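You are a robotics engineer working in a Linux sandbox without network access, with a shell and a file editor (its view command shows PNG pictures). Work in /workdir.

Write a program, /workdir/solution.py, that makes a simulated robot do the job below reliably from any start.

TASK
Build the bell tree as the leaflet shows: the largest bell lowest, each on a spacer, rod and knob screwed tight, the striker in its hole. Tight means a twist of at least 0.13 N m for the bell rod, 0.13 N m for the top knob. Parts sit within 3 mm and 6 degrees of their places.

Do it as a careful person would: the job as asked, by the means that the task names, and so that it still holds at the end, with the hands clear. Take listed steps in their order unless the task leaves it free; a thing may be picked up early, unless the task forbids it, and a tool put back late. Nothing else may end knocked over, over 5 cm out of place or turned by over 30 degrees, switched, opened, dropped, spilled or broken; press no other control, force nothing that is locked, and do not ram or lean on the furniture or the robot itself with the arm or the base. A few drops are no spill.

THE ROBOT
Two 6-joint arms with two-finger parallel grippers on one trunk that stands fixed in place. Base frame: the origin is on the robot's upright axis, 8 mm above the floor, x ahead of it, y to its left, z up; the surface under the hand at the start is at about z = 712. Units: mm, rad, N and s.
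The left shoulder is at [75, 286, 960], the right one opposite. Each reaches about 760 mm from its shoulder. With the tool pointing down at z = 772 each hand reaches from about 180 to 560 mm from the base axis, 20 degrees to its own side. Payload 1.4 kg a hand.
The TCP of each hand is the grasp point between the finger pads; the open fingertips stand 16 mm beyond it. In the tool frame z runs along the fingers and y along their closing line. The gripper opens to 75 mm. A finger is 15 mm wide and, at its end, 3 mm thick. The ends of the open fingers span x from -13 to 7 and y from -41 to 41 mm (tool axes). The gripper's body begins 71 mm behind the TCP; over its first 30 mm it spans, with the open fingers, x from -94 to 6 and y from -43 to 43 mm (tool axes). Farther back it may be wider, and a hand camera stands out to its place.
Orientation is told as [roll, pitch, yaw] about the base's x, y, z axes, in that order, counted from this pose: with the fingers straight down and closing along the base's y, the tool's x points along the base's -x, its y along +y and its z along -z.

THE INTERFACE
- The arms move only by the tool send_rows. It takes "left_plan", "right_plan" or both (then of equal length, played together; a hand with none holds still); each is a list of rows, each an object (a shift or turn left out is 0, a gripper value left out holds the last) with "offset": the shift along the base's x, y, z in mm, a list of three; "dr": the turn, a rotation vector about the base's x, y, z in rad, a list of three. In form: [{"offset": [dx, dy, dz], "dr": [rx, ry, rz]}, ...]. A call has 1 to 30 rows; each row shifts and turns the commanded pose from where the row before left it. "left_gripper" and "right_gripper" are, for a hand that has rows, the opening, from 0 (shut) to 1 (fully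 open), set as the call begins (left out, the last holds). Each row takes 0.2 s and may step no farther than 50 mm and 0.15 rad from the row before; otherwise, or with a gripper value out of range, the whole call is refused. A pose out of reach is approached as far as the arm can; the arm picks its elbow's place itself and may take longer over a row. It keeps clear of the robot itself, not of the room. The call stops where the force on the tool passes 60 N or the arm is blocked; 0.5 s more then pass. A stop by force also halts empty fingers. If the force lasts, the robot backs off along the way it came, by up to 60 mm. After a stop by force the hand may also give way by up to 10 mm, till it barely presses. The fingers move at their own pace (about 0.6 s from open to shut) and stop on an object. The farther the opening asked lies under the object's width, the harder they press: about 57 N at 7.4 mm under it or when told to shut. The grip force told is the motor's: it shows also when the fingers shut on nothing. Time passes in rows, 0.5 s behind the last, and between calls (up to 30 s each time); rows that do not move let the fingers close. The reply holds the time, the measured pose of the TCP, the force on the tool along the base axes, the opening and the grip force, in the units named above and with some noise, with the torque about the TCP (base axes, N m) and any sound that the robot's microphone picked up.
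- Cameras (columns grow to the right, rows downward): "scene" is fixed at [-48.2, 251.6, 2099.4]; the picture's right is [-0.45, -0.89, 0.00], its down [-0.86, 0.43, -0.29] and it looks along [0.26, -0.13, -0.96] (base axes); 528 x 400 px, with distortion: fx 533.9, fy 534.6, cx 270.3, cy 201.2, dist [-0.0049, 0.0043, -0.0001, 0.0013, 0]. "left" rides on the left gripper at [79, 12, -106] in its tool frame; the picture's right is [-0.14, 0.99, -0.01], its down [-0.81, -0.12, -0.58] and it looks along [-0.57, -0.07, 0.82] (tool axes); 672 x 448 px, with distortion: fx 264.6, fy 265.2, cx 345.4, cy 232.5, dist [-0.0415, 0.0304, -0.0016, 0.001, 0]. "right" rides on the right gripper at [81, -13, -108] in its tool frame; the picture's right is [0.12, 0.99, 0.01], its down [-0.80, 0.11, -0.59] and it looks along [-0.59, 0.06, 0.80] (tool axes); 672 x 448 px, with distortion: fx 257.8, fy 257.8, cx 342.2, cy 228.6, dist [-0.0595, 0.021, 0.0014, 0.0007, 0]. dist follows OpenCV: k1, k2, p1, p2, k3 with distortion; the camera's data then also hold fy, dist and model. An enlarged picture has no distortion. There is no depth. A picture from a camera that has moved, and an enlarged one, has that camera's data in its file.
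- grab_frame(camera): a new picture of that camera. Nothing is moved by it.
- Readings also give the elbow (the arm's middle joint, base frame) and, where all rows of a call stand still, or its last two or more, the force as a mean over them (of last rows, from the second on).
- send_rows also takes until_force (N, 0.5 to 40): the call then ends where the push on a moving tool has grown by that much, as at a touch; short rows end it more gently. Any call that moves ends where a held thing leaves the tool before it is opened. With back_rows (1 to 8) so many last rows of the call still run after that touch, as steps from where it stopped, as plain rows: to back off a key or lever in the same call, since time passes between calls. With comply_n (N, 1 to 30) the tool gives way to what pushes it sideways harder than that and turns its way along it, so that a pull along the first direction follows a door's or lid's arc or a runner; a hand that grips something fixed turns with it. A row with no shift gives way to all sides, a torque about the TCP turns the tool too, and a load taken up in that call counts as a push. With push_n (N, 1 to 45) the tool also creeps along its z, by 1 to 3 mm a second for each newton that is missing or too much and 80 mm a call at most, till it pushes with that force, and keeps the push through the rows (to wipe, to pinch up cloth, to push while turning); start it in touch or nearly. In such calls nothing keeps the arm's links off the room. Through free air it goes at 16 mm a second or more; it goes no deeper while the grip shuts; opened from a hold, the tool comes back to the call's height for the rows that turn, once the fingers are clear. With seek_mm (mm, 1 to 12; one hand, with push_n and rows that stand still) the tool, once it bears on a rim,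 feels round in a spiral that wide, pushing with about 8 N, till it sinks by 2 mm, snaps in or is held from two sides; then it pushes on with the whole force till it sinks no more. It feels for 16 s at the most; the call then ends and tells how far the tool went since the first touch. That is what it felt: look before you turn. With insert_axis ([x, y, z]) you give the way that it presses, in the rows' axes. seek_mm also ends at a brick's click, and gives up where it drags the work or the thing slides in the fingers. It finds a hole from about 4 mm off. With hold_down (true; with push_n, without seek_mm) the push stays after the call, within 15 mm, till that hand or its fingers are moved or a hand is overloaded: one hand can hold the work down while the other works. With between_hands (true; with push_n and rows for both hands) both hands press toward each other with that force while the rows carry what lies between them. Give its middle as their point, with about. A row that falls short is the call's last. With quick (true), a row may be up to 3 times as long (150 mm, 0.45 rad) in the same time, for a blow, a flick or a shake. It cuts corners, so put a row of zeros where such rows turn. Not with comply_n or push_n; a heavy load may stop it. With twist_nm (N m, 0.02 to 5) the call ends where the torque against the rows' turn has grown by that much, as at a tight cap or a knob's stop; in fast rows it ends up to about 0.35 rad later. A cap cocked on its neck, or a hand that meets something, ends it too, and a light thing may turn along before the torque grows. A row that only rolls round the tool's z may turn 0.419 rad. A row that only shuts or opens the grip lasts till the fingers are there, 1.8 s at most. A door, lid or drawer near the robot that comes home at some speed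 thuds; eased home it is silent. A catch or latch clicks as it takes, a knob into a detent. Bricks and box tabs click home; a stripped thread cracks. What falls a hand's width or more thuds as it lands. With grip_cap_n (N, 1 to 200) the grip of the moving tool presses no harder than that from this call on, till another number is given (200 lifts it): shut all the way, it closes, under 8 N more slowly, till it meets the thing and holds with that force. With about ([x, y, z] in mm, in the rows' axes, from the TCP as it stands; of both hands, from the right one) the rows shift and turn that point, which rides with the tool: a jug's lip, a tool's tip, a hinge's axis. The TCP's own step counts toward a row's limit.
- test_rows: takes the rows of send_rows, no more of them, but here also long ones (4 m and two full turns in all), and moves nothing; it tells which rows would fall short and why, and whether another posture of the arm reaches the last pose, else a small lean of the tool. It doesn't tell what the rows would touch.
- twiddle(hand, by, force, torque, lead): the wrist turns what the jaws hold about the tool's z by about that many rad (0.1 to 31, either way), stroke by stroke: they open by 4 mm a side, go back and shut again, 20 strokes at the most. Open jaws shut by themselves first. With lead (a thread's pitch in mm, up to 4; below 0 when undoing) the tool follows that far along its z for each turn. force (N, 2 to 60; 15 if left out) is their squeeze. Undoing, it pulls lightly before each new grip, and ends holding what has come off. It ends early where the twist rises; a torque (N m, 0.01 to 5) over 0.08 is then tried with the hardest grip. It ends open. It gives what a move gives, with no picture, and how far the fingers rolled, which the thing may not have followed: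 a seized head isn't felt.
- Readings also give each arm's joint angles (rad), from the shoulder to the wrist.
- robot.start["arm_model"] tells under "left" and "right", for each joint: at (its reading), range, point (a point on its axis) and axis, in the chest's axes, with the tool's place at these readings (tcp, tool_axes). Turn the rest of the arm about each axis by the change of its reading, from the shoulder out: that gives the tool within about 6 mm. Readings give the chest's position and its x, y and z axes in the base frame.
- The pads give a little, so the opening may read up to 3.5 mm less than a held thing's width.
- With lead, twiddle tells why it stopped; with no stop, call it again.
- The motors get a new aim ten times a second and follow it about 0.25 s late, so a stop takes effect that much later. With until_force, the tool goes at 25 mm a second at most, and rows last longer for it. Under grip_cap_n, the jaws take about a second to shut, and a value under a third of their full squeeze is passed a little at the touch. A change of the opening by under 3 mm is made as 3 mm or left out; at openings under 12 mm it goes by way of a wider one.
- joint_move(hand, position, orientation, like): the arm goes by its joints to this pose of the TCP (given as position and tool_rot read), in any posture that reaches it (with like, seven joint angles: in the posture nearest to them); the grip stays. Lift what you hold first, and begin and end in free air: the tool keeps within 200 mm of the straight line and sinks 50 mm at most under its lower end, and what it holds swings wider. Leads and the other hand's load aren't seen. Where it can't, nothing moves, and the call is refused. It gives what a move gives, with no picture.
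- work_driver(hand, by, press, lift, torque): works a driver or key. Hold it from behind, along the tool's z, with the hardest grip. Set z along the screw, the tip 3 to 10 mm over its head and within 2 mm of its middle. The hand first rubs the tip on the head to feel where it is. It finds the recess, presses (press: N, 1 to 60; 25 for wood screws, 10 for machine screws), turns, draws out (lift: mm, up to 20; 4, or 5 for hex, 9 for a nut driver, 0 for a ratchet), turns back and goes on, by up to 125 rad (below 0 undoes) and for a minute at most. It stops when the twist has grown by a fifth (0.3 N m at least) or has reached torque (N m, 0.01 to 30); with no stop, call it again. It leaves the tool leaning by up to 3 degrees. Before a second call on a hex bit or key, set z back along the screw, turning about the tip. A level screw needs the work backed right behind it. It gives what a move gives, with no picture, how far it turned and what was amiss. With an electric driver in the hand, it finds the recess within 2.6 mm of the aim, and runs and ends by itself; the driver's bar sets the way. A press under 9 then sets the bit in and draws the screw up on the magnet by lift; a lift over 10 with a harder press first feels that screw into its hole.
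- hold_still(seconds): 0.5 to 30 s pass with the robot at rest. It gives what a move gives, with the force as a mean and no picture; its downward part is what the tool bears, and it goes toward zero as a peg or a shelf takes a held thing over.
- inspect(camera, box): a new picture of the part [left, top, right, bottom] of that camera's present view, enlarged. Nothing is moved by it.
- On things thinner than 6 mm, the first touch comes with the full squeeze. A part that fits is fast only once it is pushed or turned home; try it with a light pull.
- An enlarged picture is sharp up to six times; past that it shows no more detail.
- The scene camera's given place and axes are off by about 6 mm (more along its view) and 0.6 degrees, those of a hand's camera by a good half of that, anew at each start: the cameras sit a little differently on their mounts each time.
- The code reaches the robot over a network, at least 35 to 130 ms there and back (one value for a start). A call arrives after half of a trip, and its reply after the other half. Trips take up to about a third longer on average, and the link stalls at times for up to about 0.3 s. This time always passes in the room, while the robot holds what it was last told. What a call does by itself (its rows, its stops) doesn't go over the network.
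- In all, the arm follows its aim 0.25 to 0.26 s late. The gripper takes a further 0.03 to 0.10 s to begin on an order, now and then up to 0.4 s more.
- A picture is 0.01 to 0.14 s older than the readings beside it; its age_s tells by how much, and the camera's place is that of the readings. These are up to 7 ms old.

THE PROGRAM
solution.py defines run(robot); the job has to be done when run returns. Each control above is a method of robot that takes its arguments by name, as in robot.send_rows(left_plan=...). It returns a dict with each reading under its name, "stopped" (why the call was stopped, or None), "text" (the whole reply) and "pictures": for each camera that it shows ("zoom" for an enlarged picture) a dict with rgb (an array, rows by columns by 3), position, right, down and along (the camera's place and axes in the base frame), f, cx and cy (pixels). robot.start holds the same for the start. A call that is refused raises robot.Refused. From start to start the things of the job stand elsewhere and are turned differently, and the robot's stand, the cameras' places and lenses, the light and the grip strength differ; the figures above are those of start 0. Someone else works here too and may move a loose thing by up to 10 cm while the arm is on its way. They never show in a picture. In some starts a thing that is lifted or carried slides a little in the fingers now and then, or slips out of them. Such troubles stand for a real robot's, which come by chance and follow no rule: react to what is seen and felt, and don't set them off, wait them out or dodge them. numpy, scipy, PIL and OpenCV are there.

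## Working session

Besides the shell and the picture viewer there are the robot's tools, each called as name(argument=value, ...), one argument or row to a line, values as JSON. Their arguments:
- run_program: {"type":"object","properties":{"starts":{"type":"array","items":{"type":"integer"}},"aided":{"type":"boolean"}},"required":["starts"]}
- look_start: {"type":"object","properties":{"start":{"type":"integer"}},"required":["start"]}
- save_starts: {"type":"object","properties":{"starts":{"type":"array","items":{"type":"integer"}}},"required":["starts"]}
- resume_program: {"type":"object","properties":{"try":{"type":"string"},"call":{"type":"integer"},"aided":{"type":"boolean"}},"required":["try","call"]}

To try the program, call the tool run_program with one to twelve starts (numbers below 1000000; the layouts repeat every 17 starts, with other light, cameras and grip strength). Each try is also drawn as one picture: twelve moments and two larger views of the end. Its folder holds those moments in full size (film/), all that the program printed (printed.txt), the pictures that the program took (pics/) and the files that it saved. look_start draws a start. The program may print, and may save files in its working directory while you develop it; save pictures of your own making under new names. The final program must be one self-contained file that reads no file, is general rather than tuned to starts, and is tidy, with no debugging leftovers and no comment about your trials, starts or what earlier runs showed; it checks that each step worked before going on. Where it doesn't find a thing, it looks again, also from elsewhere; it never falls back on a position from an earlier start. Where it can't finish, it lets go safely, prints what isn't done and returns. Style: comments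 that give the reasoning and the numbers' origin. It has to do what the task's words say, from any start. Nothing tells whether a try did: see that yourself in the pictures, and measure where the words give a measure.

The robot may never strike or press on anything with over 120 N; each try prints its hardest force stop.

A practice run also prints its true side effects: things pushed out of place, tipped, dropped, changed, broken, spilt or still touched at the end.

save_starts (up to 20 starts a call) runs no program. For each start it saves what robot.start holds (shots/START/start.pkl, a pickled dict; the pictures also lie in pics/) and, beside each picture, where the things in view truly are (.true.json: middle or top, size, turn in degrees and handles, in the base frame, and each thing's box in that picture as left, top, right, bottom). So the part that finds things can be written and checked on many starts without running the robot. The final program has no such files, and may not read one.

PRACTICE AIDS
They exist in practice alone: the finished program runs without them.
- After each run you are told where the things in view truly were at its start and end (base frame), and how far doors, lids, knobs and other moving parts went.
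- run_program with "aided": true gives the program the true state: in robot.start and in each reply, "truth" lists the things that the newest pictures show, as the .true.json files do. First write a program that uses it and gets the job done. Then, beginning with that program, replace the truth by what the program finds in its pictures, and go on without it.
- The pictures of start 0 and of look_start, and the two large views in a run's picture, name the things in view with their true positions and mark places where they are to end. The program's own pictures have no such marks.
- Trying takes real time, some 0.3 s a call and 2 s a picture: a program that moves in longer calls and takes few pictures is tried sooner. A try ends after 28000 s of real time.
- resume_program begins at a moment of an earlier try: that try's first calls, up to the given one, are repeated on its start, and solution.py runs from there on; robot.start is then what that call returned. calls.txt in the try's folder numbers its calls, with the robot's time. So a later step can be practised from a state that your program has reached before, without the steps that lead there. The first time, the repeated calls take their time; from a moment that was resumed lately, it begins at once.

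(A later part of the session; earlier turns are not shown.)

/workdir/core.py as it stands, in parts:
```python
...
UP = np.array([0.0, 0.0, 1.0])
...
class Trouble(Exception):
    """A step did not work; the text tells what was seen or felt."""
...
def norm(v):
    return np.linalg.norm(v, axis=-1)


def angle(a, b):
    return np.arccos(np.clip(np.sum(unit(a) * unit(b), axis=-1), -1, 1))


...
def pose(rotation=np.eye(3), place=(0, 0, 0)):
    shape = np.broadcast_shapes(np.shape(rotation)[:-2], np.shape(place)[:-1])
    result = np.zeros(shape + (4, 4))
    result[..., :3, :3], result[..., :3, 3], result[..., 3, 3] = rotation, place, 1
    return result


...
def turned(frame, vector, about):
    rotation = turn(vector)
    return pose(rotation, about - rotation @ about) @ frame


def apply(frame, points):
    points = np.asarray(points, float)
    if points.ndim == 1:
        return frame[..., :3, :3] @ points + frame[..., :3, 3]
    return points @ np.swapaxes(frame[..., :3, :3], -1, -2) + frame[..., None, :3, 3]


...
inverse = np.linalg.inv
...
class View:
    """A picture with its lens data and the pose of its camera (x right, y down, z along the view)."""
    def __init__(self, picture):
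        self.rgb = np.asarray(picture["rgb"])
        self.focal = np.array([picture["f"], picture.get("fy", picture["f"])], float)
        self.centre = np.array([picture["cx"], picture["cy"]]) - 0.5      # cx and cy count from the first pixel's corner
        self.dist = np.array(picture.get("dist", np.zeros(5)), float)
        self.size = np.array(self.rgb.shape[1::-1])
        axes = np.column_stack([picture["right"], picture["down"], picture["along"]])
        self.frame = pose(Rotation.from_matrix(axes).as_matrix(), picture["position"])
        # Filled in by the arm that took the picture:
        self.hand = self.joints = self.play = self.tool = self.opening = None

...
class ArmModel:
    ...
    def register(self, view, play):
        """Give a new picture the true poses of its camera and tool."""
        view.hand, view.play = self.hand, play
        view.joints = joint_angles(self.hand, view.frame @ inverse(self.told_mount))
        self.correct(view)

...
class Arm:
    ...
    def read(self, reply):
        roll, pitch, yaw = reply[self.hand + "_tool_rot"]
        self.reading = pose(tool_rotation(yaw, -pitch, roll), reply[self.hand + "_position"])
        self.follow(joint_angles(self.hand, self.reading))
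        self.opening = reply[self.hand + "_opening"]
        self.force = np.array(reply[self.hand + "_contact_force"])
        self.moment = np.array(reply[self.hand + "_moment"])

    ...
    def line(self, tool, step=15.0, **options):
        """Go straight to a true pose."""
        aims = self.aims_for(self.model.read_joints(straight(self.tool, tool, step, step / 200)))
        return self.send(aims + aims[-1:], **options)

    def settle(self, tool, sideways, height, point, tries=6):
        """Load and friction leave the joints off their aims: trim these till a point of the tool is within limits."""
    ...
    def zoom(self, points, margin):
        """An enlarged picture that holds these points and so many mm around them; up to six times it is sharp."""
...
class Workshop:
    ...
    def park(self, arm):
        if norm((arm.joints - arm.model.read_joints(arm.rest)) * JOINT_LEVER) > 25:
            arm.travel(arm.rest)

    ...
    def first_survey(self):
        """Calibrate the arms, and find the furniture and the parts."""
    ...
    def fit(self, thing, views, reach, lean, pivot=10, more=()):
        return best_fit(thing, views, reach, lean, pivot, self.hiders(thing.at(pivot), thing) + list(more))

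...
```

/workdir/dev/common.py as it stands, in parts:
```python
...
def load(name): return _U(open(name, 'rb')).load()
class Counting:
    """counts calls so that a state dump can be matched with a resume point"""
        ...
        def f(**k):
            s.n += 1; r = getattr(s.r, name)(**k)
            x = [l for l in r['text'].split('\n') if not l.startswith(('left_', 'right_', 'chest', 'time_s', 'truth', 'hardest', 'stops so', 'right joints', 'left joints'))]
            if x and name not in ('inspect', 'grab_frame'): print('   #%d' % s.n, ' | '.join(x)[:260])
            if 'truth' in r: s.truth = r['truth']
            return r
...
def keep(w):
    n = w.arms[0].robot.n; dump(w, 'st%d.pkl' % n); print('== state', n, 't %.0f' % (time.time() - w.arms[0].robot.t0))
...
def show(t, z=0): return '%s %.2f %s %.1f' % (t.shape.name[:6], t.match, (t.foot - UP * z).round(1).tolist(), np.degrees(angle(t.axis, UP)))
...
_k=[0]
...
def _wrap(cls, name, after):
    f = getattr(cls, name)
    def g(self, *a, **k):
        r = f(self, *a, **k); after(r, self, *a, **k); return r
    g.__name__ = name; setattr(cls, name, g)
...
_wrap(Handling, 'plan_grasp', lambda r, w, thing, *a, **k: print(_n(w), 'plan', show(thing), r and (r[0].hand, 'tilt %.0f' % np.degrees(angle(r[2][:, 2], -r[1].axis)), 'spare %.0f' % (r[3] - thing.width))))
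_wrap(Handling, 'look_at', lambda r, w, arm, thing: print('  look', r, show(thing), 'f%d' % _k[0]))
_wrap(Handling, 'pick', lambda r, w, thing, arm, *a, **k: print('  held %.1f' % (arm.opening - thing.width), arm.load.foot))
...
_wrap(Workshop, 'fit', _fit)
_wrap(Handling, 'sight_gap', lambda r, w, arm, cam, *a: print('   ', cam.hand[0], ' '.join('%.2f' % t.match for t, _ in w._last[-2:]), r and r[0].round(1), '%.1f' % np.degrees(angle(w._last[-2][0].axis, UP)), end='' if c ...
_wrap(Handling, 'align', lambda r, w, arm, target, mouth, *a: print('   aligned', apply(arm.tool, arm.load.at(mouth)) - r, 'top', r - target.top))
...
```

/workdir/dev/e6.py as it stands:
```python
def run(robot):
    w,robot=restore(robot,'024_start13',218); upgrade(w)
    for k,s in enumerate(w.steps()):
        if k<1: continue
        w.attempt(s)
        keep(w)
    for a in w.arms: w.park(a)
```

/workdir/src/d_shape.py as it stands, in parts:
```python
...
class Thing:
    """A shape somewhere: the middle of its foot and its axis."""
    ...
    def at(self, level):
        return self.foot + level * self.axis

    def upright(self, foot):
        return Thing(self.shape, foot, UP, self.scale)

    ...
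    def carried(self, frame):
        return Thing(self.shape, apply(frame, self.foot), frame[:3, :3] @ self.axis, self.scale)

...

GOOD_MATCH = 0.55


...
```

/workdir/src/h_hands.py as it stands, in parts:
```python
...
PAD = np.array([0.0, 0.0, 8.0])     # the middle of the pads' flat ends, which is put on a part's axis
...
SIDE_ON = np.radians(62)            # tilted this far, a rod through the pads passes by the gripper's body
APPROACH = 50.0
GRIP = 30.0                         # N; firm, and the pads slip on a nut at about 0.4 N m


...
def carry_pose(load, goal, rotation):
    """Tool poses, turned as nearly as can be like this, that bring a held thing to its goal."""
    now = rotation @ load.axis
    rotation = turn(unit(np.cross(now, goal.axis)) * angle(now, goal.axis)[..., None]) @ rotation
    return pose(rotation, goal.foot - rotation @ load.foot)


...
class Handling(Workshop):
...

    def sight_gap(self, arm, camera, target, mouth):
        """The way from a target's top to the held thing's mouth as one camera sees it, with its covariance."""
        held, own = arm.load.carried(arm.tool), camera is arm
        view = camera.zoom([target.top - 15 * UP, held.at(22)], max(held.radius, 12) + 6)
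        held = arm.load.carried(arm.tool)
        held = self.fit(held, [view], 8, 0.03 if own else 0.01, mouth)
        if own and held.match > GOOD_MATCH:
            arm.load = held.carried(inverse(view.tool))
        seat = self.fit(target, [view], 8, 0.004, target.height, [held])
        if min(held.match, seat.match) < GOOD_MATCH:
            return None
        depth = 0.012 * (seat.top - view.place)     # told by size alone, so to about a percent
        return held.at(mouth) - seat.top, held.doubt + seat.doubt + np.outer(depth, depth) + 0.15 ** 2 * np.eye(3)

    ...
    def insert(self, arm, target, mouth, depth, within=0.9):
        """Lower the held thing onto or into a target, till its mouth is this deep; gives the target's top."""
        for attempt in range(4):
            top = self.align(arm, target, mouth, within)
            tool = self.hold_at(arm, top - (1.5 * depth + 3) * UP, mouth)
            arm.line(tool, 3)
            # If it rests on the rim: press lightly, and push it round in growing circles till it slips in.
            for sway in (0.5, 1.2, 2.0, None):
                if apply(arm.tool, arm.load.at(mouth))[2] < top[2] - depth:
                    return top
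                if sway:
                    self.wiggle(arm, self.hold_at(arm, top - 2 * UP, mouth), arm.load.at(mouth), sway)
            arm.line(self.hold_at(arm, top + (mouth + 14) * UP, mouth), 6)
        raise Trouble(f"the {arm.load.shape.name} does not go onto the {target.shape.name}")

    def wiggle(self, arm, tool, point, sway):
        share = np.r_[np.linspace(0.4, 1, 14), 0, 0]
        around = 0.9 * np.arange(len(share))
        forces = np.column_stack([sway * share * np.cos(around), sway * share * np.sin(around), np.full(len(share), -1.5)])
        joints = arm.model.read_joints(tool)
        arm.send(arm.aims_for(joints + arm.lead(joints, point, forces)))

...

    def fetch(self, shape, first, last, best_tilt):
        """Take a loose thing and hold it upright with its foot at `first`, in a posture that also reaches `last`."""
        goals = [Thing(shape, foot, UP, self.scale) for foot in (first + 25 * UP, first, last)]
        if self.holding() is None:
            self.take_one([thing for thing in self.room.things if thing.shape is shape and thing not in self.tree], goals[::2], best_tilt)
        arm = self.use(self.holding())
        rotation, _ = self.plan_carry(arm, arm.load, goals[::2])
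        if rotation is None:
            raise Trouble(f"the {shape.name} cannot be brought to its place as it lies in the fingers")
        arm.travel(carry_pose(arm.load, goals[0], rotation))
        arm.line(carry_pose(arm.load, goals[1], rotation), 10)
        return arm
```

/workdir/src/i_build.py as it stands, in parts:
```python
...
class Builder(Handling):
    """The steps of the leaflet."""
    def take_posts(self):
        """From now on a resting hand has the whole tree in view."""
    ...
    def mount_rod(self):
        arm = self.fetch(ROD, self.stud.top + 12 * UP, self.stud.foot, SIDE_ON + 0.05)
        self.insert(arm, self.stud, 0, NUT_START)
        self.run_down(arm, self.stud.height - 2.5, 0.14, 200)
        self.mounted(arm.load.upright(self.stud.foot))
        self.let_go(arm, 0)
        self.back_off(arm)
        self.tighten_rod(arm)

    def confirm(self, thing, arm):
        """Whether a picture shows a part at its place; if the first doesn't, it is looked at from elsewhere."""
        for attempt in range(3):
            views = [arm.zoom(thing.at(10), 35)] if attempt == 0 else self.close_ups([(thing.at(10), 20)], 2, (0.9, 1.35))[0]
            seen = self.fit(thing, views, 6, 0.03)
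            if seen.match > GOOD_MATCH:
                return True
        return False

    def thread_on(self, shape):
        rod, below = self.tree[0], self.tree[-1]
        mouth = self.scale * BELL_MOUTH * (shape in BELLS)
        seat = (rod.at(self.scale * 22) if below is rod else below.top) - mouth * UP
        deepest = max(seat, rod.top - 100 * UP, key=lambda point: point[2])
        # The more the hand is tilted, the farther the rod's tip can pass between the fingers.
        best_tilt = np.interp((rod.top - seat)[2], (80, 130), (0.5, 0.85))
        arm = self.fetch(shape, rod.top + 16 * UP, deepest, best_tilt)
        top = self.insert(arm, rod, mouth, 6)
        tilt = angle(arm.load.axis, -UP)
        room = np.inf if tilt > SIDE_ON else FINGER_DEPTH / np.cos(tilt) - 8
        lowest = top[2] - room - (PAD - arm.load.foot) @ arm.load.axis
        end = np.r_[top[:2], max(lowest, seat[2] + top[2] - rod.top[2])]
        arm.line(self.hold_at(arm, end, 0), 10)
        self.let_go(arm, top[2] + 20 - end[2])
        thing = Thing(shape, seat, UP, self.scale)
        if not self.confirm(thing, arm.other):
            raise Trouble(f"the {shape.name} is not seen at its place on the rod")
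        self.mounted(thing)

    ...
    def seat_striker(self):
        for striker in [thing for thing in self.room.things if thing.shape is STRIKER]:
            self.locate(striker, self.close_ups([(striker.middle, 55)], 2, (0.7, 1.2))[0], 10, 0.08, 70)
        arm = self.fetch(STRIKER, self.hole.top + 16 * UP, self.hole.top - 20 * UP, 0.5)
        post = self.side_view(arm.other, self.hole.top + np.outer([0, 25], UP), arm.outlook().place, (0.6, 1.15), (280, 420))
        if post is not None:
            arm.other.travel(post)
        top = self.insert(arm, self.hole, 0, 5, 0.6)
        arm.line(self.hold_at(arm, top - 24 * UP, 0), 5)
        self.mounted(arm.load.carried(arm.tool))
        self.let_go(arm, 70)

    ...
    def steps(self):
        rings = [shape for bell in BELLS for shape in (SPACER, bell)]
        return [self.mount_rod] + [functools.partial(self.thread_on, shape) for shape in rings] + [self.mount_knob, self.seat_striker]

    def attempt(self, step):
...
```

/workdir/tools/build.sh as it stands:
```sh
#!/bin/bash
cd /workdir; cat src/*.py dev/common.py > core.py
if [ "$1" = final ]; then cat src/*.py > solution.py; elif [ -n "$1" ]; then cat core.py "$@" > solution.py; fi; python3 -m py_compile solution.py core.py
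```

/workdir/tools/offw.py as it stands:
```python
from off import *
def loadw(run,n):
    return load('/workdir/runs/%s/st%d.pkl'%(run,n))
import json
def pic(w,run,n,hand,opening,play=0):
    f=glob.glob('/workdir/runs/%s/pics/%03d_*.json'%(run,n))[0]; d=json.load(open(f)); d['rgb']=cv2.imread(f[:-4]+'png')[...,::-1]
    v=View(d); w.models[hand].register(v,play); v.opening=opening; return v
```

View /workdir/my/a.png

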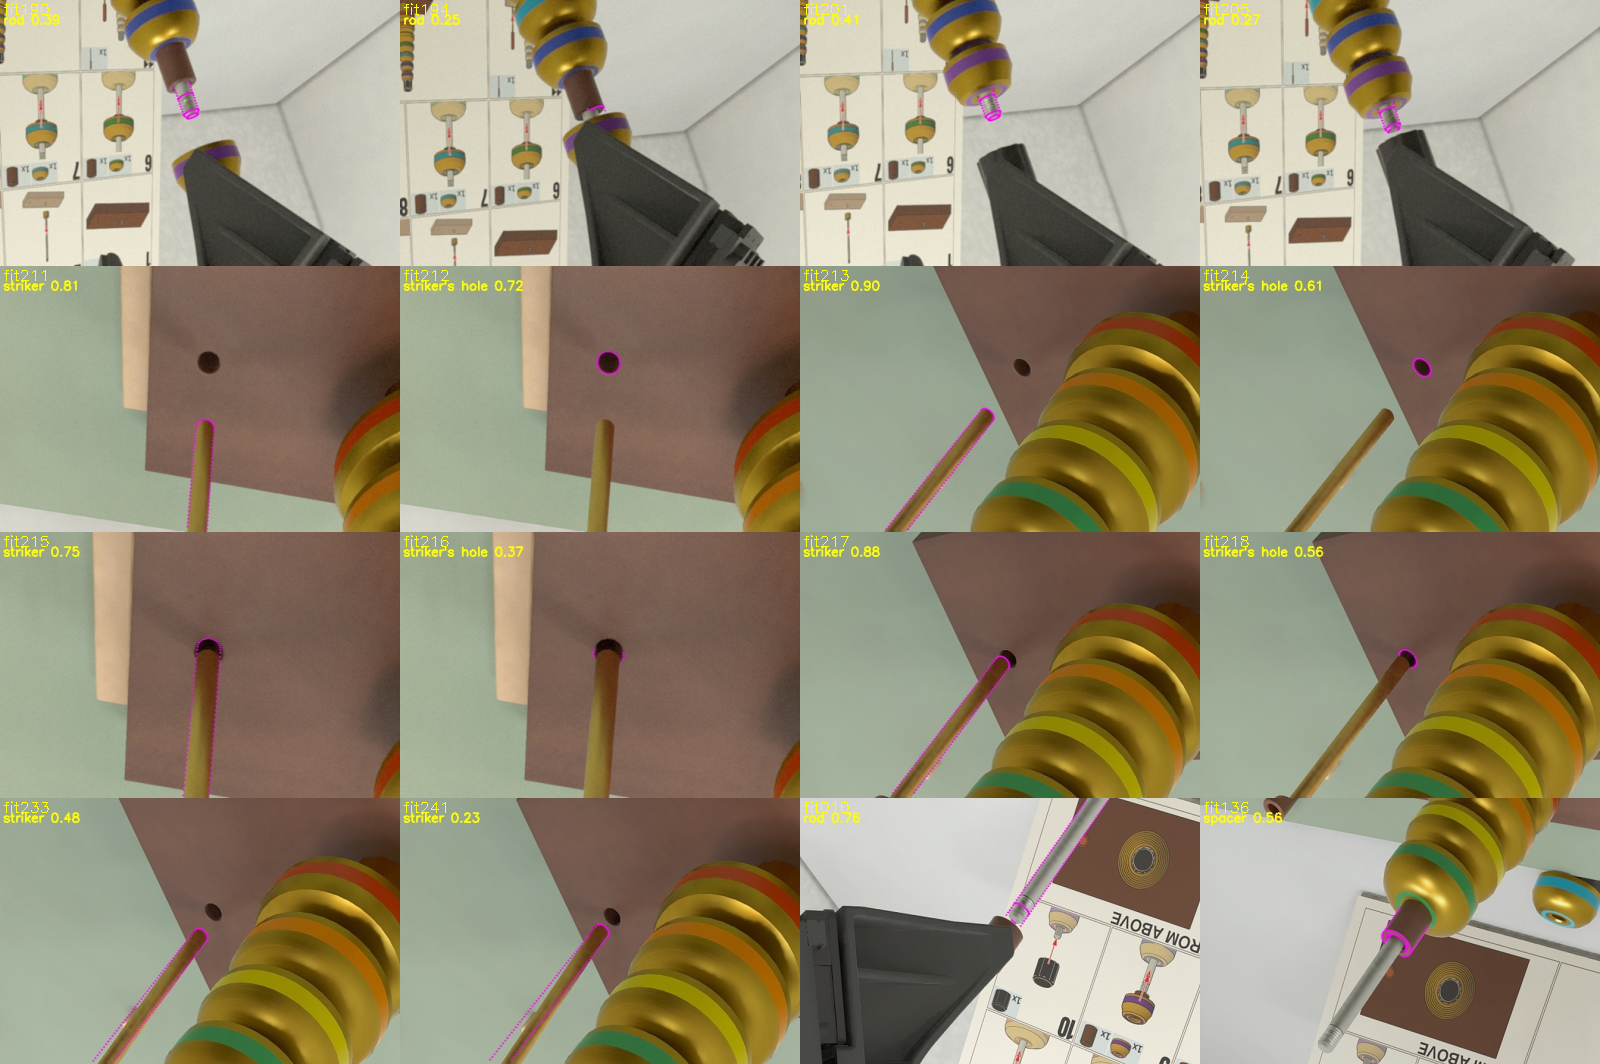

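```bash
cd /workdir && python3 - <<'E'
p='src/h_hands.py'; s=open(p).read()
old=s[s.index("    def sight_gap("):s.index("    def wiggle(")]
new='''    def sight_load(self, arm, view, mouth):
        """The held thing as a picture shows it. It may have slid or turned in the fingers, which is noted."""
        expected = arm.load.carried(arm.tool)
        for reach, lean in ((8, 0.04), (16, 0.2)):
            held = self.fit(expected, [view], reach, lean, mouth)
            if held.match > GOOD_MATCH:
                grip = apply(arm.tool, PAD)
                # The other camera tells its direction well, but its place only as well as the two arms agree.
                now = held if view.hand == arm.hand else expected.carried(turned(pose(), np.cross(expected.axis, held.axis), grip))
                arm.load = now.carried(inverse(arm.tool))
                return held
        return None

    def sight_gap(self, arm, camera, target, mouth):
        """The way from a target's top to the held thing's mouth as one camera sees it, with its covariance."""
        # The rod's bright tip hardly shows against the wall; a part that sits close under it serves as a mark too.
        marks = [target] + [part for part in self.tree[1:][-1:] if norm(part.top - target.top) < 45]
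        view = camera.zoom([marks[-1].top - 15 * UP, apply(arm.tool, arm.load.at(22))], max(arm.load.radius, 12) + 6)
        held = self.sight_load(arm, view, mouth)
        if held is None:
            return None
        for mark in marks:
            seen = self.fit(mark, [view], 8, 0.004, mark.height, [held])
            if seen.match > FAIR_MATCH:
                depth = 0.015 * (seen.top - view.place)     # told by size alone, so to a percent or two
                return (held.at(mouth) - seen.top + mark.top - target.top,
                        held.doubt + seen.doubt + np.outer(depth, depth) + 0.15 ** 2 * np.eye(3))
        return None

    def hold_at(self, arm, point, mouth):
        """The tool pose, turned as now, that holds the load upright with its mouth at a point."""
        return carry_pose(arm.load, arm.load.upright(point - mouth * UP), arm.tool[:3, :3])

    def bring(self, arm, point, mouth, within):
        tool = self.hold_at(arm, point, mouth)
        arm.line(tool, 7)
        arm.settle(tool, within, 2.5, arm.load.at(mouth))

    def align(self, arm, target, mouth, within):
        """Bring the held thing's mouth (a height on its axis) over a target's top, and give that top's place as
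        this arm reckons. Each camera shows both at once, so what is left of the arms' errors drops out."""
        top, doubt = target.top, 4.0 ** 2 * np.eye(3)
        for _ in range(5):
            self.bring(arm, top + (mouth + HOVER) * UP, mouth, within)
            gaps = [gap for gap in [self.sight_gap(arm, camera, target, mouth) for camera in (arm.other, arm)] if gap]
            held = arm.load.carried(arm.tool)
            gaps.append((held.at(mouth) - top, doubt + 0.8 ** 2 * np.eye(3)))       # a move adds the joints' play
            doubt = inverse(sum(inverse(own) for _, own in gaps))
            gap = doubt @ sum(inverse(own) @ gap for gap, own in gaps)
            top = held.at(mouth) - gap
            if len(gaps) > 1 and norm(gap[:2]) < 2.5 * within and angle(held.axis, UP) < 0.03:
                break
        if np.trace(doubt[:2, :2]) > 4.0 ** 2:
            raise Trouble(f"neither camera shows the {arm.load.shape.name} over the {target.shape.name}")
        return top

    def insert(self, arm, target, mouth, depth, within=0.7, sways=(0.5, 1.2, 2.0)):
        """Lower the held thing onto or into a target, till its mouth is this deep; gives the target's top."""
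        for _ in range(4):
            top = self.align(arm, target, mouth, within)
            self.bring(arm, top + 4.5 * UP, mouth, within)
            arm.line(self.hold_at(arm, top - (1.5 * depth + 3) * UP, mouth), 3)
            # If it rests on the rim: press lightly, and push it round in growing circles till it slips in.
            for sway in (*sways, None):
                if apply(arm.tool, arm.load.at(mouth))[2] < top[2] - depth:
                    return top
                if sway:
                    self.wiggle(arm, self.hold_at(arm, top - 2 * UP, mouth), arm.load.at(mouth), sway)
            arm.line(self.hold_at(arm, top + (mouth + HOVER + 6) * UP, mouth), 6)
        raise Trouble(f"the {arm.load.shape.name} does not go onto the {target.shape.name}")

'''
s=s.replace(old,new)
s=s.replace('''APPROACH = 50.0
''','''APPROACH = 50.0
HOVER = 13.0                        # at this height a held thing and its target are still apart in the pictures
''')
s=s.replace('''    def fetch(self, shape, first, last, best_tilt):
        """Take a loose thing and hold it upright with its foot at `first`, in a posture that also reaches `last`."""
        goals = [Thing(shape, foot, UP, self.scale) for foot in (first + 25 * UP, first, last)]
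''','''    def fetch(self, shape, target, last, best_tilt):
        """Take a loose thing and hold it upright over a target, in a posture that also brings its foot to `last`."""
        goals = [Thing(shape, foot, UP, self.scale) for foot in (target.top + 40 * UP, last)]
''').replace("goals[::2]","goals").replace('''        arm.line(carry_pose(arm.load, goals[1], rotation), 10)
''','')
open(p,'w').write(s)
p='src/d_shape.py'; s=open(p).read()
s=s.replace("GOOD_MATCH = 0.55\n","GOOD_MATCH = 0.55       # share of a shape's edges that has to show; a wrong shape or place gets up to about 0.4\nFAIR_MATCH = 0.47       # enough where the place is known to a few millimetres\n")
open(p,'w').write(s)
p='src/i_build.py'; s=open(p).read()
s=s.replace("self.stud.top + 12 * UP, self.stud.foot","self.stud, self.stud.foot").replace("rod.top + 16 * UP,","rod,").replace("self.hole.top + 16 * UP,","self.hole,")
s=s.replace("self.insert(arm, self.hole, 0, 5, 0.6)","self.insert(arm, self.hole, 0, 4, 0.4, (0.35, 0.6))")
s=s.replace("self.insert(arm, rod, mouth, 6)","self.insert(arm, rod, mouth, 5)")
s+='''

def run(robot):
    builder = Builder(robot)
    builder.first_survey()
    builder.take_posts()
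    for step in builder.steps():
        builder.attempt(step)
    for arm in builder.arms:
        builder.park(arm)
'''
open(p,'w').write(s)
p='src/h_hands.py'; s=open(p).read()
s=s.replace("top - (1.5 * depth + 3) * UP","top - (2 * depth + 2.5) * UP")
open(p,'w').write(s)
p='dev/common.py'; s=open(p).read()
s=s.replace("end='' if cam is arm else","end='' if cam is not arm else")
s=s.replace("print('  look', r, show(thing), 'f%d' % _k[0])","(not r or thing.match < .7) and print('  look', r, show(thing), 'f%d' % _k[0])")
open(p,'w').write(s)
E
cat > dev/full.py <<'E'
_run=run
_wrap(Builder,'attempt',lambda r,w,*a,**k: keep(w))
_wrap(Builder,'take_posts',lambda r,w: (print('scale %.3f'%w.scale,[show(t) for t in w.room.things],len(w.room.unknown)),keep(w)))
def run(robot):
    try: _run(Counting(robot))
    finally: print('.'*1500)
E
tools/build.sh dev/full.py
cat > tools/t_i.py <<'E'
from offw import *
run='026_start13'
sts=sorted(int(f.split('st')[-1][:-4]) for f in glob.glob('/workdir/runs/%s/st*.pkl'%run))
wf=loadw(run,847)
calls=[l.split() for l in open('/workdir/runs/%s/calls.txt'%run)]
zs=sorted(glob.glob('/workdir/runs/%s/pics/*_zoom.json'%run),key=lambda f:int(f.split('/')[-1].split('_')[0]))
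ins=[int(c[0]) for c in calls if c[-1]=='inspect' and int(c[0])>218]
print(len(zs),len(ins))
for n in sts[:-2]:
    w=loadw(run,n); f=zs[ins.index(n)]; d=json.load(open(f)); d['rgb']=cv2.imread(f[:-4]+'png')[...,::-1]
    v=View(d); hand='left' if d['position'][1]>0 else 'right'; w.models[hand].register(v,0); v.opening=30
    t=w.tree[-1]; nx=wf.tree[len(w.tree)]
    a=w.fit(t,[v],6,.03); b=w.fit(nx,[v],6,.03)
    print(n,t.shape.name,'%.2f'%a.match,nx.shape.name,'%.2f'%b.match)
E
cd tools; python3 t_i.py
```

```text
150 150
265 spacer 0.69 red bell 0.15
364 red bell 0.81 spacer 0.17
398 spacer 0.68 orange bell 0.14
428 orange bell 0.88 spacer 0.14
460 spacer 0.67 yellow bell 0.11
493 yellow bell 0.82 spacer 0.16
521 spacer 0.63 green bell 0.18
547 green bell 0.79 spacer 0.07
571 spacer 0.59 teal bell 0.17
595 teal bell 0.86 spacer 0.07
618 spacer 0.59 blue bell 0.16
645 blue bell 0.71 spacer 0.13
671 spacer 0.59 purple bell 0.17
694 purple bell 0.66 knob 0.22
```

```bash
cd /workdir && sed -i 's/if seen.match > GOOD_MATCH:/if seen.match > FAIR_MATCH:/' src/i_build.py && tools/build.sh dev/full.py
```

```text
(no output)
```

run_program(
  starts=[69,70,71,72],
)

```text
start 69: the program crashed; ended at 200 s after 98 calls; force stops 0; side effects: none; picture: runs/027_start69/film.png
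truly, at the start (base frame, mm): wooden spacer middle [343.0, -176.0, 733.0], turned -25.0 degrees; red banded bell middle [353.0, 400.0, 732.0], turned -84.0 degrees; wooden spacer middle [350.0, -262.0, 733.0], turned 52.0 degrees; orange banded bell middle [216.0, 141.0, 732.0], turned -12.0 degrees; wooden spacer middle [305.0, -3.0, 733.0], turned 106.0 degrees; yellow banded bell middle [419.0, 488.0, 732.0], turned -84.0 degrees; wooden spacer middle [378.0, -24.0, 733.0], turned 122.0 degrees; green banded bell middle [202.0, 248.0, 732.0], turned 107.0 degrees; wooden spacer middle [509.0, -9.0, 733.0], turned 50.0 degrees; teal banded bell middle [551.0, 102.0, 719.0], turned -35.0 degrees; wooden spacer middle [306.0, -117.0, 733.0], turned 142.0 degrees; blue banded bell middle [274.0, 538.0, 726.0], turned -92.0 degrees; wooden spacer middle [458.0, -183.0, 733.0], turned -120.0 degrees; purple banded bell middle [428.0, 560.0, 719.0], turned 59.0 degrees; bell striker middle [500.0, -140.0, 789.0], turned -84.0 degrees; bell rod middle [474.0, -8.0, 818.0], turned 53.0 degrees
truly, at the end (base frame, mm): wooden spacer middle [343.0, -176.0, 733.0], turned -25.0 degrees; red banded bell middle [353.0, 400.0, 732.0], turned -84.0 degrees; wooden spacer middle [350.0, -262.0, 733.0], turned 52.0 degrees; orange banded bell middle [216.0, 141.0, 732.0], turned -12.0 degrees; wooden spacer middle [305.0, -3.0, 733.0], turned 106.0 degrees; yellow banded bell middle [419.0, 488.0, 732.0], turned -84.0 degrees; wooden spacer middle [378.0, -24.0, 733.0], turned 122.0 degrees; green banded bell middle [202.0, 248.0, 732.0], turned 107.0 degrees; wooden spacer middle [509.0, -9.0, 733.0], turned 50.0 degrees; teal banded bell middle [551.0, 102.0, 719.0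], turned -35.0 degrees; wooden spacer middle [306.0, -117.0, 733.0], turned 142.0 degrees; wooden spacer middle [458.0, -183.0, 733.0], turned -120.0 degrees; purple banded bell middle [428.0, 560.0, 719.0], turned 59.0 degrees; bell striker middle [500.0, -140.0, 789.0], turned -84.0 degrees; bell rod middle [474.0, -8.0, 818.0], turned 53.0 degrees; top knob middle [269.0, 150.0, 734.0], turned -8.0 degrees
.............................................................................................................................................................................................................................................................................................................................................................................................................................................................................................................................................................................................................................................................................................................................................................................................................................................................................................................................................................................................................................................................................................................................................................................................................................................................................................................................................................................................................................................
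Traceback (most recent call last):
  File "solution.py", line 1913, in run
    try: _run(Counting(robot))
         ~~~~^^^^^^^^^^^^^^^^^
  File "solution.py", line 1832, in run
    builder.first_survey()
    ~~~~~~~~~~~~~~~~~~~~^^
  File "solution.py", line 1335, in first_survey
    close_ups = self.close_ups(spots)
  File "solution.py", line 1430, in close_ups
    arm.travel(tool)
    ~~~~~~~~~~^^^^^^
  File "solution.py", line 1108, in travel
    return self.send(aims + aims[-1:], opening)
           ~~~~~~~~~^^^^^^^^^^^^^^^^^^^^^^^^^^^
  File "solution.py", line 1016, in send
    raise (Trouble if reply["stopped"] else OutOfReach)(f"the {self.hand} arm stopped: {reply['stopped'] or short[0]}")
<run_path>.OutOfReach: the right arm stopped: right hand out of reach, approached as far as the arm can: row 2 (row 2: the arm would meet the robot's body; short by 5.0 mm and 0.017 rad)

start 70: the program crashed; ended at 176 s after 92 calls; force stops 0; side effects: none; picture: runs/027_start70/film.png
truly, at the start (base frame, mm): wooden spacer middle [411.0, -276.0, 745.0], turned -86.0 degrees; red banded bell middle [424.0, 285.0, 745.0], turned -95.0 degrees; wooden spacer middle [473.0, -310.0, 745.0], turned 131.0 degrees; orange banded bell middle [232.0, 127.0, 742.0], turned -162.0 degrees; wooden spacer middle [278.0, -343.0, 745.0], turned 32.0 degrees; yellow banded bell middle [605.0, 309.0, 732.0], turned 117.0 degrees; wooden spacer middle [307.0, -98.0, 745.0], turned 62.0 degrees; green banded bell middle [236.0, -15.0, 745.0], turned -65.0 degrees; wooden spacer middle [450.0, -384.0, 745.0], turned -140.0 degrees; teal banded bell middle [566.0, 98.0, 732.0], turned 49.0 degrees; wooden spacer middle [306.0, -245.0, 745.0], turned -68.0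 degrees; blue banded bell middle [394.0, 373.0, 745.0], turned -95.0 degrees; wooden spacer middle [240.0, -188.0, 745.0], turned 41.0 degrees; purple banded bell middle [524.0, 39.0, 745.0], turned 72.0 degrees; bell striker middle [464.0, -274.0, 802.0], turned -95.0 degrees; bell rod middle [449.0, -152.0, 831.0], turned 16.0 degrees
truly, at the end (base frame, mm): wooden spacer middle [411.0, -276.0, 745.0], turned -86.0 degrees; red banded bell middle [424.0, 285.0, 745.0], turned -95.0 degrees; wooden spacer middle [473.0, -310.0, 745.0], turned 131.0 degrees; orange banded bell middle [232.0, 127.0, 742.0], turned -162.0 degrees; wooden spacer middle [278.0, -343.0, 745.0], turned 32.0 degrees; yellow banded bell middle [605.0, 309.0, 732.0], turned 117.0 degrees; wooden spacer middle [307.0, -98.0, 745.0], turned 62.0 degrees; green banded bell middle [236.0, -15.0, 745.0], turned -65.0 degrees; wooden spacer middle [450.0, -384.0, 745.0], turned -140.0 degrees; teal banded bell middle [566.0, 98.0, 732.0], turned 49.0 degrees; wooden spacer middle [306.0, -245.0, 745.0], turned -68.0 degrees; blue banded bell middle [394.0, 373.0, 745.0], turned -95.0 degrees; wooden spacer middle [240.0, -188.0, 745.0], turned 41.0 degrees; purple banded bell middle [524.0, 39.0, 745.0], turned 72.0 degrees; bell striker middle [464.0, -274.0, 802.0], turned -95.0 degrees; bell rod middle [449.0, -152.0, 831.0], turned 16.0 degrees
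.............................................................................................................................................................................................................................................................................................................................................................................................................................................................................................................................................................................................................................................................................................................................................................................................................................................................................................................................................................................................................................................................................................................................................................................................................................................................................................................................................................................................................................................
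Traceback (most recent call last):
  File "solution.py", line 1913, in run
    try: _run(Counting(robot))
         ~~~~^^^^^^^^^^^^^^^^^
  File "solution.py", line 1832, in run
    builder.first_survey()
    ~~~~~~~~~~~~~~~~~~~~^^
  File "solution.py", line 1335, in first_survey
    close_ups = self.close_ups(spots)
  File "solution.py", line 1430, in close_ups
    arm.travel(tool)
    ~~~~~~~~~~^^^^^^
  File "solution.py", line 1108, in travel
    return self.send(aims + aims[-1:], opening)
           ~~~~~~~~~^^^^^^^^^^^^^^^^^^^^^^^^^^^
  File "solution.py", line 1016, in send
    raise (Trouble if reply["stopped"] else OutOfReach)(f"the {self.hand} arm stopped: {reply['stopped'] or short[0]}")
<run_path>.OutOfReach: the right arm stopped: right hand out of reach, approached as far as the arm can: row 1 (row 1: the arm would meet the robot's body; short by 3.0 mm and 0.035 rad)

start 71: the program crashed; ended at 1854 s after 875 calls; force stops 0; side effects: none; picture: runs/027_start71/film.png
truly, at the start (base frame, mm): wooden spacer middle [235.0, -64.0, 751.0], turned 19.0 degrees; red banded bell middle [389.0, 445.0, 747.0], turned -129.0 degrees; wooden spacer middle [441.0, -358.0, 751.0], turned -137.0 degrees; orange banded bell middle [248.0, 138.0, 750.0], turned -137.0 degrees; wooden spacer middle [509.0, -231.0, 751.0], turned -162.0 degrees; yellow banded bell middle [573.0, 430.0, 744.0], turned 83.0 degrees; wooden spacer middle [571.0, -168.0, 734.0], turned -86.0 degrees; green banded bell middle [344.0, -35.0, 750.0], turned -90.0 degrees; wooden spacer middle [454.0, -133.0, 751.0], turned 66.0 degrees; teal banded bell middle [416.0, 122.0, 750.0], turned 122.0 degrees; wooden spacer middle [295.0, -124.0, 751.0], turned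 77.0 degrees; blue banded bell middle [394.0, 387.0, 750.0], turned -93.0 degrees; wooden spacer middle [235.0, -137.0, 751.0], turned 61.0 degrees; purple banded bell middle [579.0, 160.0, 742.0], turned -167.0 degrees; bell striker middle [486.0, -298.0, 810.0], turned -93.0 degrees; bell rod middle [493.0, -185.0, 841.0], turned -12.0 degrees
truly, at the end (base frame, mm): red banded bell middle [441.0, 6.0, 801.0], turned 154.0 degrees; orange banded bell middle [442.0, 6.0, 825.0], turned -90.0 degrees; yellow banded bell middle [442.0, 6.0, 849.0], turned 23.0 degrees; wooden spacer middle [571.0, -168.0, 734.0], turned -86.0 degrees; green banded bell middle [442.0, 5.0, 872.0], turned -92.0 degrees; teal banded bell middle [441.0, 6.0, 896.0], turned 144.0 degrees; blue banded bell middle [442.0, 6.0, 920.0], turned -148.0 degrees; purple banded bell middle [579.0, 160.0, 742.0], turned -167.0 degrees; bell striker middle [482.0, -300.0, 810.0], turned -122.0 degrees; bell rod middle [442.0, 6.0, 865.0], turned -20.0 degrees; top knob middle [354.0, 127.0, 752.0], turned 54.0 degrees
................................................................................................................................................................................................................................................................................................................................................................................................................................................................................................................................................................................................................................................................................................................................................................................................................................................................................................................................................................................................................................................................................................................................................................................................................................................................................................................................
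Traceback (most recent call last):
  File "solution.py", line 1913, in run
    try: _run(Counting(robot))
         ~~~~^^^^^^^^^^^^^^^^^
  File "solution.py", line 1835, in run
    builder.attempt(step)
    ~~~~~~~~~~~~~~~^^^^^^
  File "solution.py", line 1895, in g
    r = f(self, *a, **k); after(r, self, *a, **k); return r
  File "solution.py", line 1822, in attempt
    return step()
  File "solution.py", line 1776, in thread_on
    arm = self.fetch(shape, rod, deepest, best_tilt)
  File "solution.py", line 1654, in fetch
    self.take_one([thing for thing in self.room.things if thing.shape is shape and thing not in self.tree], goals, best_tilt)
    ~~~~~~~~~~~~~^^^^^^^^^^^^^^^^^^^^^^^^^^^^^^^^^^^^^^^^^^^^^^^^^^^^^^^^^^^^^^^^^^^^^^^^^^^^^^^^^^^^^^^^^^^^^^^^^^^^^^^^^^^^
  File "solution.py", line 1648, in take_one
    raise Trouble(f"no hand can get at the {goals[0].shape.name}" if things else f"no {goals[0].shape.name} has been found")
<run_path>.Trouble: no hand can get at the spacer

start 72: the program crashed; ended at 1904 s after 914 calls; force stops 0; side effects: none; picture: runs/027_start72/film.png
truly, at the start (base frame, mm): wooden spacer middle [419.0, -241.0, 734.0], turned -180.0 degrees; red banded bell middle [385.0, 282.0, 734.0], turned -89.0 degrees; wooden spacer middle [554.0, -130.0, 718.0], turned 87.0 degrees; orange banded bell middle [311.0, 155.0, 734.0], turned -89.0 degrees; wooden spacer middle [234.0, -324.0, 734.0], turned -140.0 degrees; yellow banded bell middle [460.0, 365.0, 734.0], turned -89.0 degrees; wooden spacer middle [239.0, -103.0, 734.0], turned 49.0 degrees; green banded bell middle [243.0, 30.0, 734.0], turned 51.0 degrees; wooden spacer middle [272.0, -198.0, 734.0], turned -41.0 degrees; teal banded bell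 middle [558.0, 222.0, 720.0], turned -119.0 degrees; wooden spacer middle [371.0, -362.0, 734.0], turned -157.0 degrees; blue banded bell middle [236.0, 189.0, 734.0], turned 18.0 degrees; wooden spacer middle [410.0, -369.0, 734.0], turned -161.0 degrees; purple banded bell middle [499.0, 97.0, 734.0], turned -18.0 degrees; bell striker middle [488.0, -283.0, 792.0], turned -89.0 degrees; bell rod middle [469.0, -132.0, 821.0], turned -94.0 degrees
truly, at the end (base frame, mm): red banded bell middle [421.0, 4.0, 783.0], turned -121.0 degrees; wooden spacer middle [554.0, -130.0, 718.0], turned 87.0 degrees; orange banded bell middle [420.0, 4.0, 806.0], turned -71.0 degrees; yellow banded bell middle [421.0, 4.0, 828.0], turned -133.0 degrees; green banded bell middle [421.0, 4.0, 851.0], turned 99.0 degrees; teal banded bell middle [420.0, 3.0, 874.0], turned -144.0 degrees; blue banded bell middle [420.0, 5.0, 897.0], turned 70.0 degrees; purple banded bell middle [499.0, 97.0, 734.0], turned -18.0 degrees; bell striker middle [489.0, -285.0, 792.0], turned -88.0 degrees; bell rod middle [420.0, 4.0, 845.0], turned 74.0 degrees; top knob middle [226.0, 109.0, 735.0], turned -110.0 degrees
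................................................................................................................................................................................................................................................................................................................................................................................................................................................................................................................................................................................................................................................................................................................................................................................................................................................................................................................................................................................................................................................................................................................................................................................................................................................................................................................................
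Traceback (most recent call last):
  File "solution.py", line 1913, in run
    try: _run(Counting(robot))
         ~~~~^^^^^^^^^^^^^^^^^
  File "solution.py", line 1835, in run
    builder.attempt(step)
    ~~~~~~~~~~~~~~~^^^^^^
  File "solution.py", line 1895, in g
    r = f(self, *a, **k); after(r, self, *a, **k); return r
  File "solution.py", line 1822, in attempt
    return step()
  File "solution.py", line 1776, in thread_on
    arm = self.fetch(shape, rod, deepest, best_tilt)
  File "solution.py", line 1654, in fetch
    self.take_one([thing for thing in self.room.things if thing.shape is shape and thing not in self.tree], goals, best_tilt)
    ~~~~~~~~~~~~~^^^^^^^^^^^^^^^^^^^^^^^^^^^^^^^^^^^^^^^^^^^^^^^^^^^^^^^^^^^^^^^^^^^^^^^^^^^^^^^^^^^^^^^^^^^^^^^^^^^^^^^^^^^^
  File "solution.py", line 1648, in take_one
    raise Trouble(f"no hand can get at the {goals[0].shape.name}" if things else f"no {goals[0].shape.name} has been found")
<run_path>.Trouble: no hand can get at the spacer
```

```bash
cd /workdir; sed -i "s/finally: print('.'\*1500)/except Exception:\n        import traceback; print(traceback.format_exc())\n    finally: print(' '*2500)/" dev/full.py; for s in 69 70; do grep -v '^\.\.\.' runs/027_start$s/printed.txt | head -8 | cut -c1-200; done; grep -v '^\.\.\.' runs/027_start71/printed.txt | grep -v '^$' | cut -c1-420 | head -130
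```

```text
   #95 right hand out of reach, approached as far as the arm can: row 4 (row 4: the arm would meet the robot's body; short by 10.0 mm and 0.035 rad)
   #96 right hand out of reach, approached as far as the arm can: row 2 (row 2: the arm would meet the robot's body; short by 5.0 mm and 0.017 rad)
   #97 right hand out of reach, approached as far as the arm can: row 2 (row 2: the arm would meet the robot's body; short by 5.0 mm and 0.017 rad)
   #98 right hand out of reach, approached as far as the arm can: row 2 (row 2: the arm would meet the robot's body; short by 5.0 mm and 0.017 rad)
Traceback (most recent call last):
Traceback (most recent call last):
scale 0.997 ['red be 0.91 [382.8, 448.0, 742.4] 24.7', 'orange 0.90 [246.5, 142.6, 743.3] 0.3', 'green  0.89 [345.0, -28.0, 743.0] 0.3', 'yellow 0.92 [565.1, 437.6, 739.5] 20.6', 'teal b 0.89 [414.3, 128.7, 744.2] 0.3', 'blue b 0.90 [388.3, 394.2, 744.6] 0.1', 'purple 0.77 [572.8, 170.1, 737.0] 25.9', 'rod 0.82 [498.8, -176.4, 742.9] 0.1', 'knob 0.64 [489.8, -289.3, 746.0] 3.9', 'knob 0.78 [351.8, 132.6, 743.2] 0.1',
== state 178 t 388
#178 plan rod 0.82 [498.8, -176.4, 742.9] 0.1 ('right', 'tilt 65', 'spare 12')
  look True rod 0.67 [496.8, -178.4, 741.9] 0.2 f3
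  held -0.7 [65.3   0.   38.43]
    l 0.86 0.70 [-2.3 -2.5 14.8] 0.8    r 0.76 0.74 [-2.8 -1.7 15.2] 0.6 f9
    l 0.87 0.62 [ 0.8  0.  13.3] 0.6    r 0.76 0.75 [ 0.6  0.6 13.6] 0.2 f13
   aligned [ 0.29  0.35 13.77] top [ 2.44  2.87 -0.36]
   in [ 0.52  0.11 -3.83]
 -0.01/1.2/46.7 0.07/2.5/45.4 0.06/2.5/44.6 0.00/2.5/43.7 0.02/2.5/43.0 -0.02/2.5/43.2 0.07/2.5/42.4 -0.04/2.5/41.3 -0.00/2.5/41.4 -0.00/2.5/39.7 0.03/2.5/40.3 -0.03/2.5/39.7 0.06/2.5/39.1 0.06/2.5/40.7 0.06/2.5/39.3 0.11/2.5/38.6 0.22/2.5/38.9 0.30/0.3/87.6== state 248 t 717
#248 plan spacer 0.72 [238.0, -59.7, 744.9] 0.4 ('right', 'tilt 45', 'spare 12')
  look True spacer 0.70 [240.4, -59.2, 742.0] 4.7 f16
  held -1.3 [10.28  0.   17.19]
    l 0.62 0.74 [ 3.   1.  14.2] 1.4    r 0.64 0.69 [ 0.2 -0.1 15.4] 5.6 f20
    l 0.64 0.72 [ 0.7 -0.3 12. ] 1.6    r 0.65 0.73 [-1.3 -2.2 12.6] 0.2 f24
   aligned [ 0.84 -0.44 11.74] top [-1.51 -0.15 -1.28]
   in [ 0.28  0.63 -9.67]
   #274 heard: thud
   seated True 0.69 [-1.25 -0.19 -0.01] 0.5 f25
== state 276 t 754
#276 plan red be 0.91 [382.8, 448.0, 742.4] 24.7 ('left', 'tilt 50', 'spare 12')
  held -2.2 [ 8.59 -0.   16.1 ]
    r 0.85 0.76 [-0.5 -2.4 27.9] 0.8    l 0.66 0.58 [ 2.1 -3.1 26.8] 0.5 f31
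   aligned [ 0.16 -1.45 27.35] top [ 0.94  0.35 -1.13]
   in [-0.37  0.44 -7.03]
   seated True 0.83 [-0.68  2.48  0.48] 0.5 f32
== state 303 t 797
#303 plan spacer 0.83 [238.1, -132.0, 743.4] 1.6 ('right', 'tilt 50', 'spare 12')
  held -0.5 [10.2   0.   15.51]
    l 0.61 0.72 [ 2.7  2.1 14.6] 0.9    r 0.68 0.64 [-0.1  0.6 15.6] 5.1 f38
    l 0.61 0.72 [ 0.6 -0.7 11. ] 1.7    r 0.72 0.68 [-2.5 -2.7 11.5] 3.7 f42
    l 0.60 0.72 [-0.5  0.2 12.9] 0.8    r 0.70 0.64 [-3.6 -1.8 13.5] 0.2 f46
   aligned [-0.77  0.3  12.76] top [-1.55 -0.86 -1.43]
   in [ -0.08   0.04 -10.33]
   seated True 0.69 [ 0.45  1.03 -0.95] 0.4 f47
== state 339 t 852
#339 plan orange 0.90 [246.5, 142.6, 743.3] 0.3 ('left', 'tilt 45', 'spare 12')
  look True orange 0.70 [247.6, 141.7, 742.0] 0.2 f49
  held -1.2 [ 7.48  0.   18.14]
    r 0.81 0.70 [ 0.3 -1.  28.1] 0.6    l 0.63 0.63 [ 1.1 -2.1 27.6] 0.8 f53
   aligned [ 0.11 -1.21 28.09] top [ 0.32  1.36 -0.88]
   in [ 0.19  0.29 -9.81]
   seated True 0.80 [-0.28  2.74  0.35] 0.6 f54
== state 365 t 896
#365 plan spacer 0.86 [300.1, -118.9, 744.1] 1.4 ('right', 'tilt 45', 'spare 12')
  held -1.3 [10.06 -0.   17.67]
    l 0.68 0.73 [ 2.7  0.9 15.1] 1.3    r 0.67 0.74 [-0.2 -1.3 16.1] 1.1 f60
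    l 0.65 0.73 [-0.2  0.2 13.5] 1.8    r 0.67 0.72 [-3.1 -2.1 14.4] 0.4 f64
   aligned [-0.18  0.09 13.2 ] top [-2.18 -0.79 -0.8 ]
   in [ 0.4   0.32 -8.66]
   seated True 0.71 [-2.04  2.36  0.41] 1.5 f65
== state 392 t 948
#392 plan yellow 0.92 [565.1, 437.6, 739.5] 20.6 ('left', 'tilt 45', 'spare 12')
  held -1.2 [ 8.31  0.   15.7 ]
    r 0.83 0.71 [-0.3 -0.1 28.9] 1.0    l 0.60 0.62 [ 0.1  0.1 28.1] 2.8 f71
    r 0.82 0.70 [-1.  -0.7 28.6] 2.3    l 0.64 0.60 [-0.2 -2.3 28.4] 2.2 f75
    r 0.82 0.71 [ 1.5  1.6 28. ] 0.7    l 0.60 0.62 [ 1.9 -0.  27.3] 1.5 f79
   aligned [ 0.97  0.92 27.96] top [-0.6   0.81 -1.47]
   in [-0.27  0.44 -8.5 ]
   seated True 0.84 [-0.84  2.07  0.88] 0.7 f80
== state 425 t 1004
#425 plan spacer 0.84 [448.7, -353.5, 743.5] 0.7 ('right', 'tilt 40', 'spare 12')
  held -1.0 [10.19  0.   18.08]
    l 0.70 0.76 [ 3.5  2.1 16.2] 1.8    r 0.66 0.75 [ 1.3 -0.  17.1] 0.5 f86
    l 0.73 0.73 [-0.6  0.7 13.7] 1.6    r 0.69 0.74 [-2.8 -1.5 14.6] 0.2 f90
   aligned [-0.29  0.39 13.31] top [-2.1  -0.78 -0.77]
   in [ 0.59  0.16 -8.71]
   seated True 0.69 [ 0.09  0.78 -0.35] 0.7 f91
== state 452 t 1056
#452 plan green  0.89 [345.0, -28.0, 743.0] 0.3 ('right', 'tilt 40', 'spare 12')
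  held -1.3 [ 7.12  0.   18.31]
    l 0.83 0.68 [ 2.9 -1.7 29. ] 0.6    r 0.71 0.71 [ 0.8  0.2 30. ] 0.6 f97
   aligned [ 0.44 -0.13 30.25] top [ 0.12  0.37 -1.71]
   in [ -0.21  -0.41 -10.66]
   seated True 0.87 [-1.37  0.29 -0.32] 0.3 f98
== state 477 t 1100
#477 plan spacer 0.88 [456.9, -125.7, 744.0] 1.2 ('right', 'tilt 30', 'spare 12')
  held -0.7 [ 7.32 -0.   19.44]
    l 0.70 0.71 [ 2.6  2.1 14.5] 1.6    r 0.77 0.75 [ 1.3  0.4 15.5] 0.5 f104
    l 0.69 0.70 [ 0.1  0.7 12.6] 1.7    r 0.78 0.76 [-1.6 -0.9 13.7] 0.3 f108
   aligned [ 0.25  0.56 12.34] top [-1.88 -0.54 -0.64]
   in [ -0.26  -0.26 -11.56]
   seated True 0.63 [-2.94  1.27  1.01] 0.3 f109
== state 507 t 1154
#507 plan teal b 0.89 [414.3, 128.7, 744.2] 0.3 ('left', 'tilt 30', 'spare 12')
  held -1.1 [ 5.27  0.   17.74]
    r 0.86 0.70 [ 2.5 -0.4 28.5] 1.2    l 0.82 0.74 [ 0.7 -0.  29.6] 0.2 f115
    r 0.86 0.70 [-0.3  0.3 26.7] 1.0    l 0.82 0.69 [-0.2 -0.5 26.6] 0.0 f119
   aligned [-0.67 -0.11 26.96] top [-1.38  1.37 -0.42]
   in [ -0.16  -0.23 -11.62]
   seated True 0.83 [-1.46  1.87  0.58] 0.5 f120
== state 533 t 1210
#533 plan spacer 0.72 [513.0, -222.9, 744.3] 0.5 ('right', 'tilt 30', 'spare 12')
  held -0.7 [ 7.07  0.   19.77]
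    l 0.68 0.70 [ 2.8  0.9 16.4] 1.7    r 0.78 0.77 [ 0.8 -0.6 17.8] 0.5 f126
    l 0.71 0.68 [ 0.1  0.2 11.5] 1.4    r 0.79 0.75 [-1.4 -1.7 12.5] 0.1 f130
   aligned [ 0.53 -0.23 11.11] top [-1.8  -0.44 -0.35]
   in [ -0.4    0.15 -11.37]
   seated True 0.53 [-1.38  2.04  0.4 ] 1.4 f131
== state 558 t 1255
#558 plan blue b 0.90 [388.3, 394.2, 744.6] 0.1 ('left', 'tilt 30', 'spare 12')
  held -1.6 [ 4.16 -0.   19.16]
    r 0.82 0.62 [ 3.  -0.5 26.4] 1.7    l 0.81 0.64 [ 0.5 -0.9 28. ] 0.7 f137
    r 0.81 0.62 [ 0.4  1.1 28.1] 1.0    l 0.81 0.64 [-1.5  1.5 29.4] 0.1 f141
   aligned [-0.14  0.4  28.49] top [-0.64  1.58 -0.49]
   in [  1.17  -0.21 -10.4 ]
   seated True 0.77 [-0.03  2.41  0.49] 1.2 f142
== state 588 t 1308
#588 plan spacer 0.67 [565.5, -159.3, 738.4] 88.7 None
Trying again: no hand can get at the spacer.
#659 plan spacer 0.67 [565.5, -159.3, 738.4] 88.7 None
Trying again: no hand can get at the spacer.
#731 plan spacer 0.67 [565.5, -159.3, 738.4] 88.7 None
Trying again: no hand can get at the spacer.
#803 plan spacer 0.67 [565.5, -159.3, 738.4] 88.7 None
Trying again: no hand can get at the spacer.
#875 plan spacer 0.67 [565.5, -159.3, 738.4] 88.7 None
Traceback (most recent call last):
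  File "solution.py", line 1913, in run
    try: _run(Counting(robot))
         ~~~~^^^^^^^^^^^^^^^^^
  File "solution.py", line 1835, in run
    builder.attempt(step)
    ~~~~~~~~~~~~~~~^^^^^^
  File "solution.py", line 1895, in g
    r = f(self, *a, **k); after(r, self, *a, **k); return r
```

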